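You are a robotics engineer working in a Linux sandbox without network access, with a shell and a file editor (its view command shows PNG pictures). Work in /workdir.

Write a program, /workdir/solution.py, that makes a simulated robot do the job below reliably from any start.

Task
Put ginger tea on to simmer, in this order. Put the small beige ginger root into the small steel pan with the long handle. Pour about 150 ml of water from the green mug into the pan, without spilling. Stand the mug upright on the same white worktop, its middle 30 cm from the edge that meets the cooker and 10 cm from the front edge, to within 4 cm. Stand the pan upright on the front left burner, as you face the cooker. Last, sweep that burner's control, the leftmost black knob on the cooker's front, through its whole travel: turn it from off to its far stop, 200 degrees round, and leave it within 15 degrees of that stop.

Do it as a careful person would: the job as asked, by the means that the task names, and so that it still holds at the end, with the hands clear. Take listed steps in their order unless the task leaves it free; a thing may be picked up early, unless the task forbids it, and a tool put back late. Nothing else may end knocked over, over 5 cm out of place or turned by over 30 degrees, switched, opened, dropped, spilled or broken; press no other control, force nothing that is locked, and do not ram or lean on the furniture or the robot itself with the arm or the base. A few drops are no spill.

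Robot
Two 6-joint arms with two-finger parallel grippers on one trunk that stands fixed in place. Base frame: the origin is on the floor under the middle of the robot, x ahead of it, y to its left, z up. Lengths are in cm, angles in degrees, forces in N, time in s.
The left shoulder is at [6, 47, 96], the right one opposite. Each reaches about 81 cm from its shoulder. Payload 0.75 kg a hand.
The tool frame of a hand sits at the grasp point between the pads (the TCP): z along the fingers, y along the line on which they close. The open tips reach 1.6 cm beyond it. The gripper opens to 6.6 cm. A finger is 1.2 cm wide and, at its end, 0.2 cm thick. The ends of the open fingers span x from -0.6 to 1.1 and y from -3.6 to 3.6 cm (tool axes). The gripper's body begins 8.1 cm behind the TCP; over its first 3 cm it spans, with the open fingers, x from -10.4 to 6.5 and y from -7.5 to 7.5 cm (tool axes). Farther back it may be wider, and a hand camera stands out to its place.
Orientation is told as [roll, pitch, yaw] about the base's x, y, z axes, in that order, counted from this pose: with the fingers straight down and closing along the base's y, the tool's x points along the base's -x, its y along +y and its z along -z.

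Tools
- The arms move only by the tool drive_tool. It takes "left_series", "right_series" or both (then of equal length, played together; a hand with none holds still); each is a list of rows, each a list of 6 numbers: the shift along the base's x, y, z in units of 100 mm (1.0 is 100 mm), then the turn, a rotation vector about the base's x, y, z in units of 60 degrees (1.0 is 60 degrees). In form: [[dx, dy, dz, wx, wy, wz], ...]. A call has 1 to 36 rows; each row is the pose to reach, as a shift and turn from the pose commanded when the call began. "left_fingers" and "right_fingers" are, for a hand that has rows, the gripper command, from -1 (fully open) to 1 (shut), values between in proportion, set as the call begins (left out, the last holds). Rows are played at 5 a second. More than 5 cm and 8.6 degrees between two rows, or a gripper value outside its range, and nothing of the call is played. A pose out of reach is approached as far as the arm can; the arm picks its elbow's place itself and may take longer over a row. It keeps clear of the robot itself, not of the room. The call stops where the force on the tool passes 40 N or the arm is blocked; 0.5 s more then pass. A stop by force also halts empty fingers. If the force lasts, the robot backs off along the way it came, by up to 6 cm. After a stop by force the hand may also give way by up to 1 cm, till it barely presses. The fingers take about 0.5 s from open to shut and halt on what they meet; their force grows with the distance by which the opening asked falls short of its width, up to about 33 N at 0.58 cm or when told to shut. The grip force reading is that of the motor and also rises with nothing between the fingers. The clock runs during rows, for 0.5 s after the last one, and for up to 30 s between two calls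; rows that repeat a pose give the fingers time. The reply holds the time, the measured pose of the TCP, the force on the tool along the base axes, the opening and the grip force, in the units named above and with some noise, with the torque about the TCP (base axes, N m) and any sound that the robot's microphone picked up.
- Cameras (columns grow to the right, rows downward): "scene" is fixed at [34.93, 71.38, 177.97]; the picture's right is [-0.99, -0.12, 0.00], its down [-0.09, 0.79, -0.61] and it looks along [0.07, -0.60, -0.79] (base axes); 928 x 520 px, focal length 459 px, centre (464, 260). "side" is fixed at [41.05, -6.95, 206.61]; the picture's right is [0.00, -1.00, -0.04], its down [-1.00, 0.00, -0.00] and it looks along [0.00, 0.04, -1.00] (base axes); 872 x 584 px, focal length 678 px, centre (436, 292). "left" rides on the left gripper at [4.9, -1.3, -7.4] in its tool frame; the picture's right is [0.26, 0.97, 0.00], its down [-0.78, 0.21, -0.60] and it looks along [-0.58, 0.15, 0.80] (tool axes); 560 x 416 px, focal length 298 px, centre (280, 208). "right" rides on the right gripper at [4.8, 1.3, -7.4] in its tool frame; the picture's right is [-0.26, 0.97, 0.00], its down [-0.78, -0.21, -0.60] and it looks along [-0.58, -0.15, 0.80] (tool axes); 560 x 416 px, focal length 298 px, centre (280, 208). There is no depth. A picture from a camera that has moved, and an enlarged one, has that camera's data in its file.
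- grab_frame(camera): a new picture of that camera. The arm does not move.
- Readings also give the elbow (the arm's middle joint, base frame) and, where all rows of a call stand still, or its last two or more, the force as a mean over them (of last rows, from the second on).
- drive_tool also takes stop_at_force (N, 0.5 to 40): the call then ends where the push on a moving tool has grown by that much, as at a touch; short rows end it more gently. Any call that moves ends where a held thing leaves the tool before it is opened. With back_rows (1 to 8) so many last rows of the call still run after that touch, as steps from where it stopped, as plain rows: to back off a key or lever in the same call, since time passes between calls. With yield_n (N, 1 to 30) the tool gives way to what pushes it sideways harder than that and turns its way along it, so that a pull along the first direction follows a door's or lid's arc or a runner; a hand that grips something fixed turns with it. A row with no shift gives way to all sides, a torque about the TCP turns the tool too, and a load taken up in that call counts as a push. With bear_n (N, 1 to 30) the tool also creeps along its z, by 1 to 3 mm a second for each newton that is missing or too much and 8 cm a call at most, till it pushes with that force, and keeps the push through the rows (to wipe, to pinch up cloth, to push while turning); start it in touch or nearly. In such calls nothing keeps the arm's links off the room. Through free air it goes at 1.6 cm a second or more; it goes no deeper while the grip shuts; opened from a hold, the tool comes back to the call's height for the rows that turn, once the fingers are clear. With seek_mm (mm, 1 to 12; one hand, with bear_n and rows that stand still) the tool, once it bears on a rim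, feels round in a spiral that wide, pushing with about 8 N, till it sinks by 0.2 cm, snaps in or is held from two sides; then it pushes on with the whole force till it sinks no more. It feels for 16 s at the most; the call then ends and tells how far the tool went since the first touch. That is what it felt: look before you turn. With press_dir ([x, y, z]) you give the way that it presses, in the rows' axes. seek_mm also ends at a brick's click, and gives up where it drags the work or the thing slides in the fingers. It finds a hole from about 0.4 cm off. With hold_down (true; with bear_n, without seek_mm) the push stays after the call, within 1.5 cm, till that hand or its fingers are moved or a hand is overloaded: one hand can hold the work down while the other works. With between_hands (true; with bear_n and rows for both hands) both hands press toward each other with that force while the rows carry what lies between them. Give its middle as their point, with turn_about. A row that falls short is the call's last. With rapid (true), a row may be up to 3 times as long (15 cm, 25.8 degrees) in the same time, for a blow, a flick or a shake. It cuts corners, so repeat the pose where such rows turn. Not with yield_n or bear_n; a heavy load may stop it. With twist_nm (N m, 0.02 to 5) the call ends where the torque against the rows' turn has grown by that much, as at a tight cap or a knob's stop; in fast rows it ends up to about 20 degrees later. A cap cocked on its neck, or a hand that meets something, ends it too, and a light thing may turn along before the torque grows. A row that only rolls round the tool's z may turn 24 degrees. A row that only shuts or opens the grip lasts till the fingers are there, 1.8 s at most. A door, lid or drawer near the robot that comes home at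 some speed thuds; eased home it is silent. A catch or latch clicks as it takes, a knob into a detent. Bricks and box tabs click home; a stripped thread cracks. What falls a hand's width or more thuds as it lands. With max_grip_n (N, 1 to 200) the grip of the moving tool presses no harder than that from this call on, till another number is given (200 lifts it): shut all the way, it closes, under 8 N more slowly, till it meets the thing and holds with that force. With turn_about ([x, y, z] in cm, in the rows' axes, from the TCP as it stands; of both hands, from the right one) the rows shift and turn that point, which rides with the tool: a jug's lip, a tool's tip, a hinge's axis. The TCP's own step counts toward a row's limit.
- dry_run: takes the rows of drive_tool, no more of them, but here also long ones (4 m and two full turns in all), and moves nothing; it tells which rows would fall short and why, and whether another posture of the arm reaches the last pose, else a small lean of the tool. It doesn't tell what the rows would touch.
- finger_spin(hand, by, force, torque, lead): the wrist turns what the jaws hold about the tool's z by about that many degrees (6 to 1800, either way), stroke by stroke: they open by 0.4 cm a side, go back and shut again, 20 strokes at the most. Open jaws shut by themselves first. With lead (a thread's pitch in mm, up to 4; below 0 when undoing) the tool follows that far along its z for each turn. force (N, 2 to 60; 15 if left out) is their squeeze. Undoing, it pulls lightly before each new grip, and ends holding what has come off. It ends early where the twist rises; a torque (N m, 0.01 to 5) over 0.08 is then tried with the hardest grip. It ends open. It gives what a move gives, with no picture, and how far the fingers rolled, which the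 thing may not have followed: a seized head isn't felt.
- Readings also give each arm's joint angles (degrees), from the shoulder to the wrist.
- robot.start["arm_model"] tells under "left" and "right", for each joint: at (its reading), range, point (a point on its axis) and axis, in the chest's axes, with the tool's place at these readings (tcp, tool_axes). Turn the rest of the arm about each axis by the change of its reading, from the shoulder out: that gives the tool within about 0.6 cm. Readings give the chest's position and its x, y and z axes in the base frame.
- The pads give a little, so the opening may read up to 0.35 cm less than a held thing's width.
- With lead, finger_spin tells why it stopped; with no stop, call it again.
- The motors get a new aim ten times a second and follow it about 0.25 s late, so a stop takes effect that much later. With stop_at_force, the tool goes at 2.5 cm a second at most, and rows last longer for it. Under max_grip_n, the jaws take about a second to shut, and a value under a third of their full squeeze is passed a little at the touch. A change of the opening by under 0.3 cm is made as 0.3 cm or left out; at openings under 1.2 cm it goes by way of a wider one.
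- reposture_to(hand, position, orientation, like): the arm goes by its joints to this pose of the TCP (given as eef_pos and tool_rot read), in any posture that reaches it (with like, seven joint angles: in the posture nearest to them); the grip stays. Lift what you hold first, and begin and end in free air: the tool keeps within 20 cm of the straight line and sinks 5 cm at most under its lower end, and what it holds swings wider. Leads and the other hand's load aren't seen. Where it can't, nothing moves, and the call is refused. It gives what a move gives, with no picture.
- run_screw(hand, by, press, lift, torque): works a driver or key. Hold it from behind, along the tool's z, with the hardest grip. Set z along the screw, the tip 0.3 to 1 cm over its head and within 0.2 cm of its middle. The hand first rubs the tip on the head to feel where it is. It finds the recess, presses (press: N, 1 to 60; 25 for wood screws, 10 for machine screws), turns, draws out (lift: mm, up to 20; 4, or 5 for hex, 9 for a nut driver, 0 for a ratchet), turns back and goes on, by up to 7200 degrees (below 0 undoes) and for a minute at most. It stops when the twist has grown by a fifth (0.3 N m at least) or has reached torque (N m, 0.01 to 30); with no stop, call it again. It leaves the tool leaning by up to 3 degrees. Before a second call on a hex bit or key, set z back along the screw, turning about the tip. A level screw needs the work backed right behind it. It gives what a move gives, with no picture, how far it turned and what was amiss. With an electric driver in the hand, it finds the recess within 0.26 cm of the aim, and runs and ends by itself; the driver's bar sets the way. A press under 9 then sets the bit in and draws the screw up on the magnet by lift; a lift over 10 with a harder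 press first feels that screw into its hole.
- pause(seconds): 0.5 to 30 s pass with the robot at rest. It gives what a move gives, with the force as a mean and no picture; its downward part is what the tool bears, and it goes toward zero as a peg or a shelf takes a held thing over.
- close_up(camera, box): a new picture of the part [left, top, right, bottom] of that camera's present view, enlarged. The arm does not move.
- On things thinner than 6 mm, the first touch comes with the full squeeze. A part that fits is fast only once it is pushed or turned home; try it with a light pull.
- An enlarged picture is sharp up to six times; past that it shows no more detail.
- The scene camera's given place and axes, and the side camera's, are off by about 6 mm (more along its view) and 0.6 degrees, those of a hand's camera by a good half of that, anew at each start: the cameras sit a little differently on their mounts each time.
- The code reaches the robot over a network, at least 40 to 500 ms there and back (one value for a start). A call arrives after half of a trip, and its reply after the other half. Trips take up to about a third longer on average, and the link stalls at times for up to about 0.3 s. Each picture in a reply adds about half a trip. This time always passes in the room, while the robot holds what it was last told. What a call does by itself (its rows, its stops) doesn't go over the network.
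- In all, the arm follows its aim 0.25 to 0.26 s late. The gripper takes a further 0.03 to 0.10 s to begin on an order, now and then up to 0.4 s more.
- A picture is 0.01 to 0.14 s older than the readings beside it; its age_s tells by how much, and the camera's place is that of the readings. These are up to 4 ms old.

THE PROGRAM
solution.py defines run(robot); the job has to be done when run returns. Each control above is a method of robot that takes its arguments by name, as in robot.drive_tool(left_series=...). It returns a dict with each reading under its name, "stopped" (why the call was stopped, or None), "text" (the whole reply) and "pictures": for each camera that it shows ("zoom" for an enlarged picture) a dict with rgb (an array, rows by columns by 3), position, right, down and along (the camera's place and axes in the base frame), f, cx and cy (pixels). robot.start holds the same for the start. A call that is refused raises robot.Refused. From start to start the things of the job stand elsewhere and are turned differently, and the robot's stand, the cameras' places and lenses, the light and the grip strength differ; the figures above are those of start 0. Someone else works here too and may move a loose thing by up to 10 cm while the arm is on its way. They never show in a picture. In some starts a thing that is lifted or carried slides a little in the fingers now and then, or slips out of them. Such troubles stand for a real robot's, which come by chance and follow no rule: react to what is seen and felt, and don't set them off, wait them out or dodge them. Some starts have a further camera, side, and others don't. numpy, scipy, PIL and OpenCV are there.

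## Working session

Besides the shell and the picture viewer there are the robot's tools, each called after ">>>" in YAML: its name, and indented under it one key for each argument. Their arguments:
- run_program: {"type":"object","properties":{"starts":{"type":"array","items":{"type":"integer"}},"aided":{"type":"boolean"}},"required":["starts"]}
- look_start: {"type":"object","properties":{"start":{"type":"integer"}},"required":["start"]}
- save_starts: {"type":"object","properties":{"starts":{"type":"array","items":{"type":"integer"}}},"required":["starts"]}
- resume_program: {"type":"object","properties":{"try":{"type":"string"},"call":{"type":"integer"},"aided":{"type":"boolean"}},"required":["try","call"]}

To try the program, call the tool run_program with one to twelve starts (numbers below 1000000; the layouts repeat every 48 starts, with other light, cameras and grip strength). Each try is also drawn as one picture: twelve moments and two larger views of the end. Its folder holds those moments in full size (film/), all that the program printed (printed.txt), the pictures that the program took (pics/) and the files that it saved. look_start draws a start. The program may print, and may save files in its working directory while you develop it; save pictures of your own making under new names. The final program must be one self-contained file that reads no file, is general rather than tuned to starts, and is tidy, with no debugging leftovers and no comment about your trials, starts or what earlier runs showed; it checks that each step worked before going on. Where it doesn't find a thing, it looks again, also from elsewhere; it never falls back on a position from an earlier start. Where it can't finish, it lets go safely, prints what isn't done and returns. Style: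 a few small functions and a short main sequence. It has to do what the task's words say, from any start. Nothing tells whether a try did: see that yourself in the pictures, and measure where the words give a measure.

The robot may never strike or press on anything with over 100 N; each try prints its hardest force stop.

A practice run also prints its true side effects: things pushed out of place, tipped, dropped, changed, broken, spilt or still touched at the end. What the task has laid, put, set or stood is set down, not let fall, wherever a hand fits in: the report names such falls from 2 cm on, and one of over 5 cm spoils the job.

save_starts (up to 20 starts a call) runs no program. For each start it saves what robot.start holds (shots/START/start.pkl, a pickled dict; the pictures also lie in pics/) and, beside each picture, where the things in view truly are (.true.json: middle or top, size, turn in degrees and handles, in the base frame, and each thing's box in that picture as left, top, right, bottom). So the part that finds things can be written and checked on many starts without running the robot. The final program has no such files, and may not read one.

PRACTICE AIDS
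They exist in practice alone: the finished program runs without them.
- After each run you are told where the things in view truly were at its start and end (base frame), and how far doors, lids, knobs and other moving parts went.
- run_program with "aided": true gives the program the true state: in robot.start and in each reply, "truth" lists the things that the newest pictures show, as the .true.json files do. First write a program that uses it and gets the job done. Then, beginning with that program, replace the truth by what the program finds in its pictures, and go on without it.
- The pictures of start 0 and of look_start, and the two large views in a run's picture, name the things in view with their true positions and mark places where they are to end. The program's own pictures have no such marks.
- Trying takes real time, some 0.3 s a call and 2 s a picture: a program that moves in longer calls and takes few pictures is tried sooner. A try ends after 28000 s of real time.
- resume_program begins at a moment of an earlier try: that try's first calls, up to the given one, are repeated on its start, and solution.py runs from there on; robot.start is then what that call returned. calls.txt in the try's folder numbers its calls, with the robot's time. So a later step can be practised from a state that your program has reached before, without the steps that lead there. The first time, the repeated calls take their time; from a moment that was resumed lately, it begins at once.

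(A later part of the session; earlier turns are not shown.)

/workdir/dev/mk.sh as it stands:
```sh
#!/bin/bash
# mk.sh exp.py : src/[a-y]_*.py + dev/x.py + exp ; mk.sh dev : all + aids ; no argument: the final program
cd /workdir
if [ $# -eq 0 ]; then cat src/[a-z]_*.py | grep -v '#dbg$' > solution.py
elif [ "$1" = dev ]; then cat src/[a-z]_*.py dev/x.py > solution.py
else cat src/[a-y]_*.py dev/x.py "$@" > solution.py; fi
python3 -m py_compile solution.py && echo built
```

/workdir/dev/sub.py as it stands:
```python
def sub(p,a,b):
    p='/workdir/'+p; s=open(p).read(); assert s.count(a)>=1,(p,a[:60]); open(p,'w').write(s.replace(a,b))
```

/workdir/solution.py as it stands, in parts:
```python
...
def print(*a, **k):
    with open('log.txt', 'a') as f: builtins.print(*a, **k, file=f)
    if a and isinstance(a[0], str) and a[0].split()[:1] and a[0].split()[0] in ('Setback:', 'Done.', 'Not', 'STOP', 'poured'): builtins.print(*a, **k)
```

```bash
cd /workdir && ls runs | tail -5 && grep -n "knob_grip" -A22 src/k_knob.py | head -80 && cat src/i_pan.py
```

```text
087_start9608
087_start9624
087_start9641
087_start9642
087_start9644
5:def knob_grip(pivot, swing, back=0.0):
6-    """The tool's pose on the knob's base, swung about the knob's axis. It dips, to clear the robot's stand."""
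7-    around = turn(-X * swing)
8-    return pivot + around @ [-2.35 - back, 0, 0.3], around @ aim(0, 47)
9-
10-
11-def read_knob(hand, pivot, swing, reach):
12-    """Where the knob near this place stands and how far it is turned."""
13-    for back, look_swing in ((2.4, swing), (3.6, swing + 12), (5, 10)):
14:        hand.move(*knob_grip(pivot, look_swing, back), within=0.5, **{f"{hand.side}_fingers": -1})
15-        view = hand.look()
16-        spots = candidates(view, dial_model, np.r_[pivot, 0, 0, -90], grid([reach] * 3, (0.7, 0.3, 0.3)), [0], 0.3, 3)
17-        dial, score = best_fit(view, dial_model, spots, [2, 2, 2, 0, 0, 0], 0.5)
18-        mark = search(view, mark_model, dial, grid((0, 0.16, 0.16), 0.05), range(-60, 300, 4), 0.08)
19-        mark, plain = fit([view], mark_model, mark, [0, 0.5, 0.5, 15, 0, 0], 0.12)
20-        print('knob', dial[:3] - pivot, round(score, 2), 'angle', round(mark[3], 1), round(plain, 2), true_knob(hand))  #dbg
21-        if min(score, plain) > 0.4:
22-            return dial[:3], mark[3]
23-    raise Setback("the knob doesn't show")
24-
25-
26-def stroke_start(side, pivot):
27-    """The first swing about the knob's axis at which the wrist keeps away from the shoulder and from its stops."""
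28-    def easy(swing):
29:        poses = [knob_grip(pivot, swing, back) for back in (0, 3.4)]
30-        return all(norm(span_of(side, *pose)) > 15 and 0 < postures(side, *pose)[0][6] < 160 for pose in poses)
31-    return next(filter(easy, range(-25, 10, 5)), 10)
32-
33-
34-def stroke_knob(hand, pivot, start, swing):
35-    """Turns the knob by its round base, with a grip so light that it slips at the stop."""
36:    hand.move(*knob_grip(pivot, start, 1.3), speed=4, within=0.3)
37:    hand.move(*knob_grip(pivot, start), speed=3)
38-    hand.touch(X, 3, 5)
39-    print('at', turn(X * start) @ (hand.place - pivot), hand.reading('wrist_force'))  #dbg
40-    hand.fingers(0, rows=8, max_grip_n=14)
41-    place, axes = hand.place, hand.axes
42-    swings = [*np.linspace(0, swing, int(swing / 4) + 2)[1:], swing]
43-    hand.play([(pivot + turn(-X * a) @ (place - pivot), turn(-X * a) @ axes) for a in swings])
44-    print('turned', round(swing), hand.opening, turn(X * (start + swing)) @ (hand.place - pivot), hand.reading('wrist_force'))  #dbg
45-    hand.fingers(6.6, rows=4)
46-    hand.move(hand.place - 3 * X, speed=8)
47-
48-
49-def turn_knob(kitchen):
50-    """The knob is at its stop when it reads so and a further stroke turns it no more."""
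51-    hand = kitchen.right
52-    pivot = kitchen.corner + [-2.8, -14, -6]
53-    first = stroke_start(hand.side, pivot)
54:    hand.travel(*knob_grip(pivot, max(first, 0), 4.5))
55-    pivot, _ = read_knob(hand, pivot - 1.5 * X, max(first, 0), 3.5)
56-    before = 0
57-    for _ in range(16):
58-        pivot, angle = read_knob(hand, pivot, first, 1.5)
59-        if KNOB_TRAVEL - 7 < angle < before + 2:
60-            return hand.move(hand.place + 15 * Z)
61-        stroke_knob(hand, pivot, first, np.clip(KNOB_TRAVEL + 12 - angle, 14, 42))
62-        before = angle
63-    raise Setback("the knob hasn't come to its far stop")


# ---------------------------------------------------------------- the pan

def burner_views(hand, place):
    for distance, dip in ((24, 85), (17, 70), (30, 75)):
        hand.hover(place, distance, dip)
        yield hand.look()


def find_burner(kitchen):
    """The middle of the burner nearest to the worktop's corner, level with its grate."""
    near = np.r_[kitchen.corner + [15, -17, 0.2], 0, 0, 0]
    for view in burner_views(kitchen.right, near[:3] - 2 * X):
        ring = search(view, burner_model, near, grid((8, 8, 0), 0.25), [0], 0.35)
        print('burner', ring[:3] - kitchen.corner, contrast(view, burner_model, ring, np.zeros((1, 3)), 0.35), turn_of(kitchen.right.skew))  #dbg
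        if contrast(view, burner_model, ring, np.zeros((1, 3)), 0.35)[0] > 0.55:
            return np.r_[ring[:2], GRATE_Z]
    raise Setback("the burner wasn't found")


def pan_grip(pan, dip, back=0.0, above=0.0, roll=90):
    """One finger lies along the top of the handle and one under it, so that the pan can't swing down."""
    place = pan[:3] + (15.5 + back) * heading(pan[3]) + (7.3 + 0.24 * back + above) * Z
    return place, aim(pan[3] + 180, dip) @ turn(Z * roll)


def sight_handle(hand, pan):
    """The pan's pose by its handle, seen end on and from a little above, so that it shows against the worktop."""
    for back, above in ((9, 1.2), (10, 2.6), (9, 0)):
        hand.move(*pan_grip(pan, 27, back, above), speed=6, within=0.4)
        show(hand, 'near')  #dbg
        view = hand.look()
        spots = candidates(view, pan_handle_end_on, pan, grid((1.8, 1.8, 2.8), 0.3), [0], 0.2, 3)
        seen, score = best_fit(view, pan_handle_end_on, spots, [0.5, 0.5, 0.5, 0, 0, 0], 0.4)
        print('handle', seen[:3] - pan[:3], round(score, 2), turn_of(hand.skew))  #dbg
        if score > 0.24:
            return seen
    raise Setback("the pan's handle isn't before the fingers")


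def grip_handle(hand, seen):
    """The hand dips more than the handle slopes, so that its body clears the cooker's grate.

    Fingers that shut too far are on the handle's flank and try beside it. Gives the pan's pose as gripped.
    """
    poses = [seen + np.r_[aside * heading(seen[3] + 90), 0, 0, 0] for aside in (0.7, 1.5, -0.1, 0.7)]
    for back in (8, 2):
        hand.move(*pan_grip(poses[0], 27, back), speed=5, within=0.4)
    for pan in poses:
        hand.move(*pan_grip(pan, 27), speed=3)
        print('at handle', hand.place - pan_grip(pan, 27)[0], hand.reading('wrist_force'))  #dbg
        hand.grasp(PAN, pan, 200)
        show(hand, 'grip'); print(true_tilt(hand, PAN))  #dbg
        if hand.opening > 2.1 or pan is poses[-1]:
            return pan
        hand.fingers(6.6)


def take_pan(kitchen):
    """Gives how far the arm's readings in this posture are off those with which it looks from above."""
    hand = kitchen.right

    def go_and_look(pan):
        hand.travel(*first_in_reach(hand.side, (pan_grip(pan, dip, 8.5, 7, roll=0) for dip in range(50, 20, -5))))
        return hand.look()

    pan, _ = kitchen.inspect(hand, PAN, go_and_look)
    hand.move(*pan_grip(pan, 32, 11, 3), speed=14)
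    return grip_handle(hand, sight_handle(hand, pan))[:2] - pan[:2]


def lift_pan(kitchen):
    """A stretched arm can't lift the pan, so it slides it nearer first, short of the cooker."""
    hand, pan = kitchen.right, kitchen.poses["pan"]
    back = heading(pan[3])
    slide = min(norm(hand.span) - 46, (pan[1] - kitchen.corner[1] - PAN_RADIUS - 2) / max(-back[1], 0.1))
    if slide > 0:
        hand.move(hand.place + slide * back + Z, speed=4)
        hand.taken_at = hand.place, hand.axes
        kitchen.poses["pan"] = pan + np.r_[slide * back, 0, 0, 0]
    hand.move(hand.place + 6 * Z + 1.5 * back, speed=5, within=8)
    hand.move(hand.place + 10 * Z + 3 * back, turn(np.cross(Z, back) * 12) @ hand.axes, speed=6, within=3)
    show(hand, 'lifted'); print(true_tilt(hand, PAN))  #dbg


def stand_pan(kitchen, shift):
    """The pan hangs a little nose down from the fingers; it comes level again as it is lowered."""
    hand, goal = kitchen.right, np.r_[kitchen.burner[:2] + shift, GRATE_Z, HANDLE_COURSE, 0, 0]
    hand.set_down(*pan_grip(goal, 15, above=0.4))
    print('down', true_tilt(hand, PAN))  #dbg
    kitchen.poses["pan"] = goal
    hand.let_go(-10 * hand.axes[:, 2])


def pan_on_cooker(kitchen):
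    """Where the pan stands near the burner. Its black handle is lost against the cooker."""
    for view in burner_views(kitchen.right, kitchen.burner):
        pan = find(view, BOWL, np.r_[kitchen.burner, 0], grid((11, 11, 0), 0.35), near_by=True)
        print('off burner', LOG[-1][1][:3] - kitchen.burner, round(LOG[-1][2], 2))  #dbg
        if pan is not None:
            return pan[:3]
    kitchen.locate(PAN)
    raise Setback("the pan is still on the worktop")


def nudge_pan(kitchen, pan):
    """The shut fingers dip into the pan, well above the water, and draw it by its wall to the burner's middle."""
    hand, way = kitchen.right, heading(bearing(kitchen.burner - pan))
    inside, middle = (np.r_[place[:2], pan[2] + PAN_HEIGHT - 0.9] for place in (pan, kitchen.burner))
    course = bearing(middle - SHOULDERS[hand.side])
    _, axes = first_in_reach(hand.side, ((middle + 5 * way, aim(course, dip)) for dip in range(75, 50, -5)))
    fingers = hand_cloud(0) @ axes.T
    end = middle + (PAN_RADIUS - (fingers[fingers[:, 2] < 1] @ way).max()) * way
    hand.travel(inside + 7 * Z, axes)
    hand.move(inside + 3 * Z, axes, speed=4, within=0.6, right_fingers=1)
    for place in (inside, end, middle + 2 * Z):
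        hand.creep(place, axes)
    hand.move(middle + 10 * Z, axes, speed=8)
    hand.fingers(6.6)


def put_pan(kitchen):
    if kitchen.on_worktop(PAN):
        kitchen.burner = find_burner(kitchen)
        shift = take_pan(kitchen)
        lift_pan(kitchen)
        stand_pan(kitchen, shift)
    for near_enough in (2.3, 2.8, 3.5):
        pan = pan_on_cooker(kitchen)
        if norm(pan[:2] - kitchen.burner[:2]) < near_enough:
            return
        nudge_pan(kitchen, pan)
    raise Setback("the pan doesn't stand on the burner's middle")
```

```bash
cd /workdir && cat src/k_knob.py src/z_main.py
```

```text
# ---------------------------------------------------------------- the knob

def knob_grip(pivot, swing, back=0.0):
    """The tool's pose on the knob's base, swung about the knob's axis. It dips, to clear the robot's stand."""
    around = turn(-X * swing)
    return pivot + around @ [-2.35 - back, 0, 0.3], around @ aim(0, 47)


def read_knob(hand, pivot, swing, reach):
    """Where the knob near this place stands and how far it is turned."""
    for back, look_swing in ((2.4, swing), (3.6, swing + 12), (5, 10)):
        hand.move(*knob_grip(pivot, look_swing, back), within=0.5, **{f"{hand.side}_fingers": -1})
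        view = hand.look()
        spots = candidates(view, dial_model, np.r_[pivot, 0, 0, -90], grid([reach] * 3, (0.7, 0.3, 0.3)), [0], 0.3, 3)
        dial, score = best_fit(view, dial_model, spots, [2, 2, 2, 0, 0, 0], 0.5)
        mark = search(view, mark_model, dial, grid((0, 0.16, 0.16), 0.05), range(-60, 300, 4), 0.08)
        mark, plain = fit([view], mark_model, mark, [0, 0.5, 0.5, 15, 0, 0], 0.12)
        print('knob', dial[:3] - pivot, round(score, 2), 'angle', round(mark[3], 1), round(plain, 2), true_knob(hand))  #dbg
        if min(score, plain) > 0.4:
            return dial[:3], mark[3]
    raise Setback("the knob doesn't show")


def stroke_start(side, pivot):
    """The first swing about the knob's axis at which the wrist keeps away from the shoulder and from its stops."""
    def easy(swing):
        poses = [knob_grip(pivot, swing, back) for back in (0, 3.4)]
        return all(norm(span_of(side, *pose)) > 15 and 0 < postures(side, *pose)[0][6] < 160 for pose in poses)
    return next(filter(easy, range(-25, 10, 5)), 10)


def stroke_knob(hand, pivot, start, swing):
    """Turns the knob by its round base, with a grip so light that it slips at the stop."""
    hand.move(*knob_grip(pivot, start, 1.3), speed=4, within=0.3)
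    hand.move(*knob_grip(pivot, start), speed=3)
    hand.touch(X, 3, 5)
    print('at', turn(X * start) @ (hand.place - pivot), hand.reading('wrist_force'))  #dbg
    hand.fingers(0, rows=8, max_grip_n=14)
    place, axes = hand.place, hand.axes
    swings = [*np.linspace(0, swing, int(swing / 4) + 2)[1:], swing]
    hand.play([(pivot + turn(-X * a) @ (place - pivot), turn(-X * a) @ axes) for a in swings])
    print('turned', round(swing), hand.opening, turn(X * (start + swing)) @ (hand.place - pivot), hand.reading('wrist_force'))  #dbg
    hand.fingers(6.6, rows=4)
    hand.move(hand.place - 3 * X, speed=8)


def turn_knob(kitchen):
    """The knob is at its stop when it reads so and a further stroke turns it no more."""
    hand = kitchen.right
    pivot = kitchen.corner + [-2.8, -14, -6]
    first = stroke_start(hand.side, pivot)
    hand.travel(*knob_grip(pivot, max(first, 0), 4.5))
    pivot, _ = read_knob(hand, pivot - 1.5 * X, max(first, 0), 3.5)
    before = 0
    for _ in range(16):
        pivot, angle = read_knob(hand, pivot, first, 1.5)
        if KNOB_TRAVEL - 7 < angle < before + 2:
            return hand.move(hand.place + 15 * Z)
        stroke_knob(hand, pivot, first, np.clip(KNOB_TRAVEL + 12 - angle, 14, 42))
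        before = angle
    raise Setback("the knob hasn't come to its far stop")


# ---------------------------------------------------------------- the job

def clear_hands(kitchen):
    for hand in (kitchen.left, kitchen.right):
        for _ in range(3):
            try:
                hand.withdraw()
                break
            except Exception as trouble:
                print(f"Setback: {trouble}")


def attempt(kitchen, step, things):
    """Tries a step a few times. Whatever goes wrong, the hands withdraw, and these things are sought anew."""
    for number in range(6):
        try:
            sought = list(filter(kitchen.on_worktop, things))
            if number and sought:
                kitchen.locate(*sought)
            step(kitchen)
            return True
        except Exception as trouble:
            print(f"Setback: {trouble}")
            if not isinstance(trouble, Setback): import traceback; builtins.print(traceback.format_exc()[-700:])  #dbg
            clear_hands(kitchen)
    return False


def run(robot):
    START.update(robot.start)  #dbg
    kitchen = Kitchen(robot)
    steps = [("finding the things", Kitchen.survey, ()),
             ("the ginger into the pan", put_ginger, (MUG, PAN)),
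             ("the water into the pan and the mug to its place", add_water, (MUG, PAN)),
             ("the pan onto the burner", put_pan, (PAN,)),
             ("the knob to its far stop", turn_knob, ())]
    while steps and attempt(kitchen, *steps[0][1:]):
        steps.pop(0)
    clear_hands(kitchen)
    print("Not done: " + "; ".join(step[0] for step in steps) if steps else "Done.")
```

```bash
cd /workdir/dev && cat > ed.py <<'EOF'
from sub import sub
sub('src/k_knob.py', "[-2.35 - back, 0, 0.3]", "[-2.35 - back, 0.2, 0.7]")
EOF
python3 ed.py && cd .. && dev/mk.sh dev && wc -l solution.py && python3 -c "
for k in (3,21,29,41,0,22,2,6,27,17,1,23): print(14400+k, end=',')"
```

```text
built
1507 solution.py
14403,14421,14429,14441,14400,14422,14402,14406,14427,14417,14401,14423,
```

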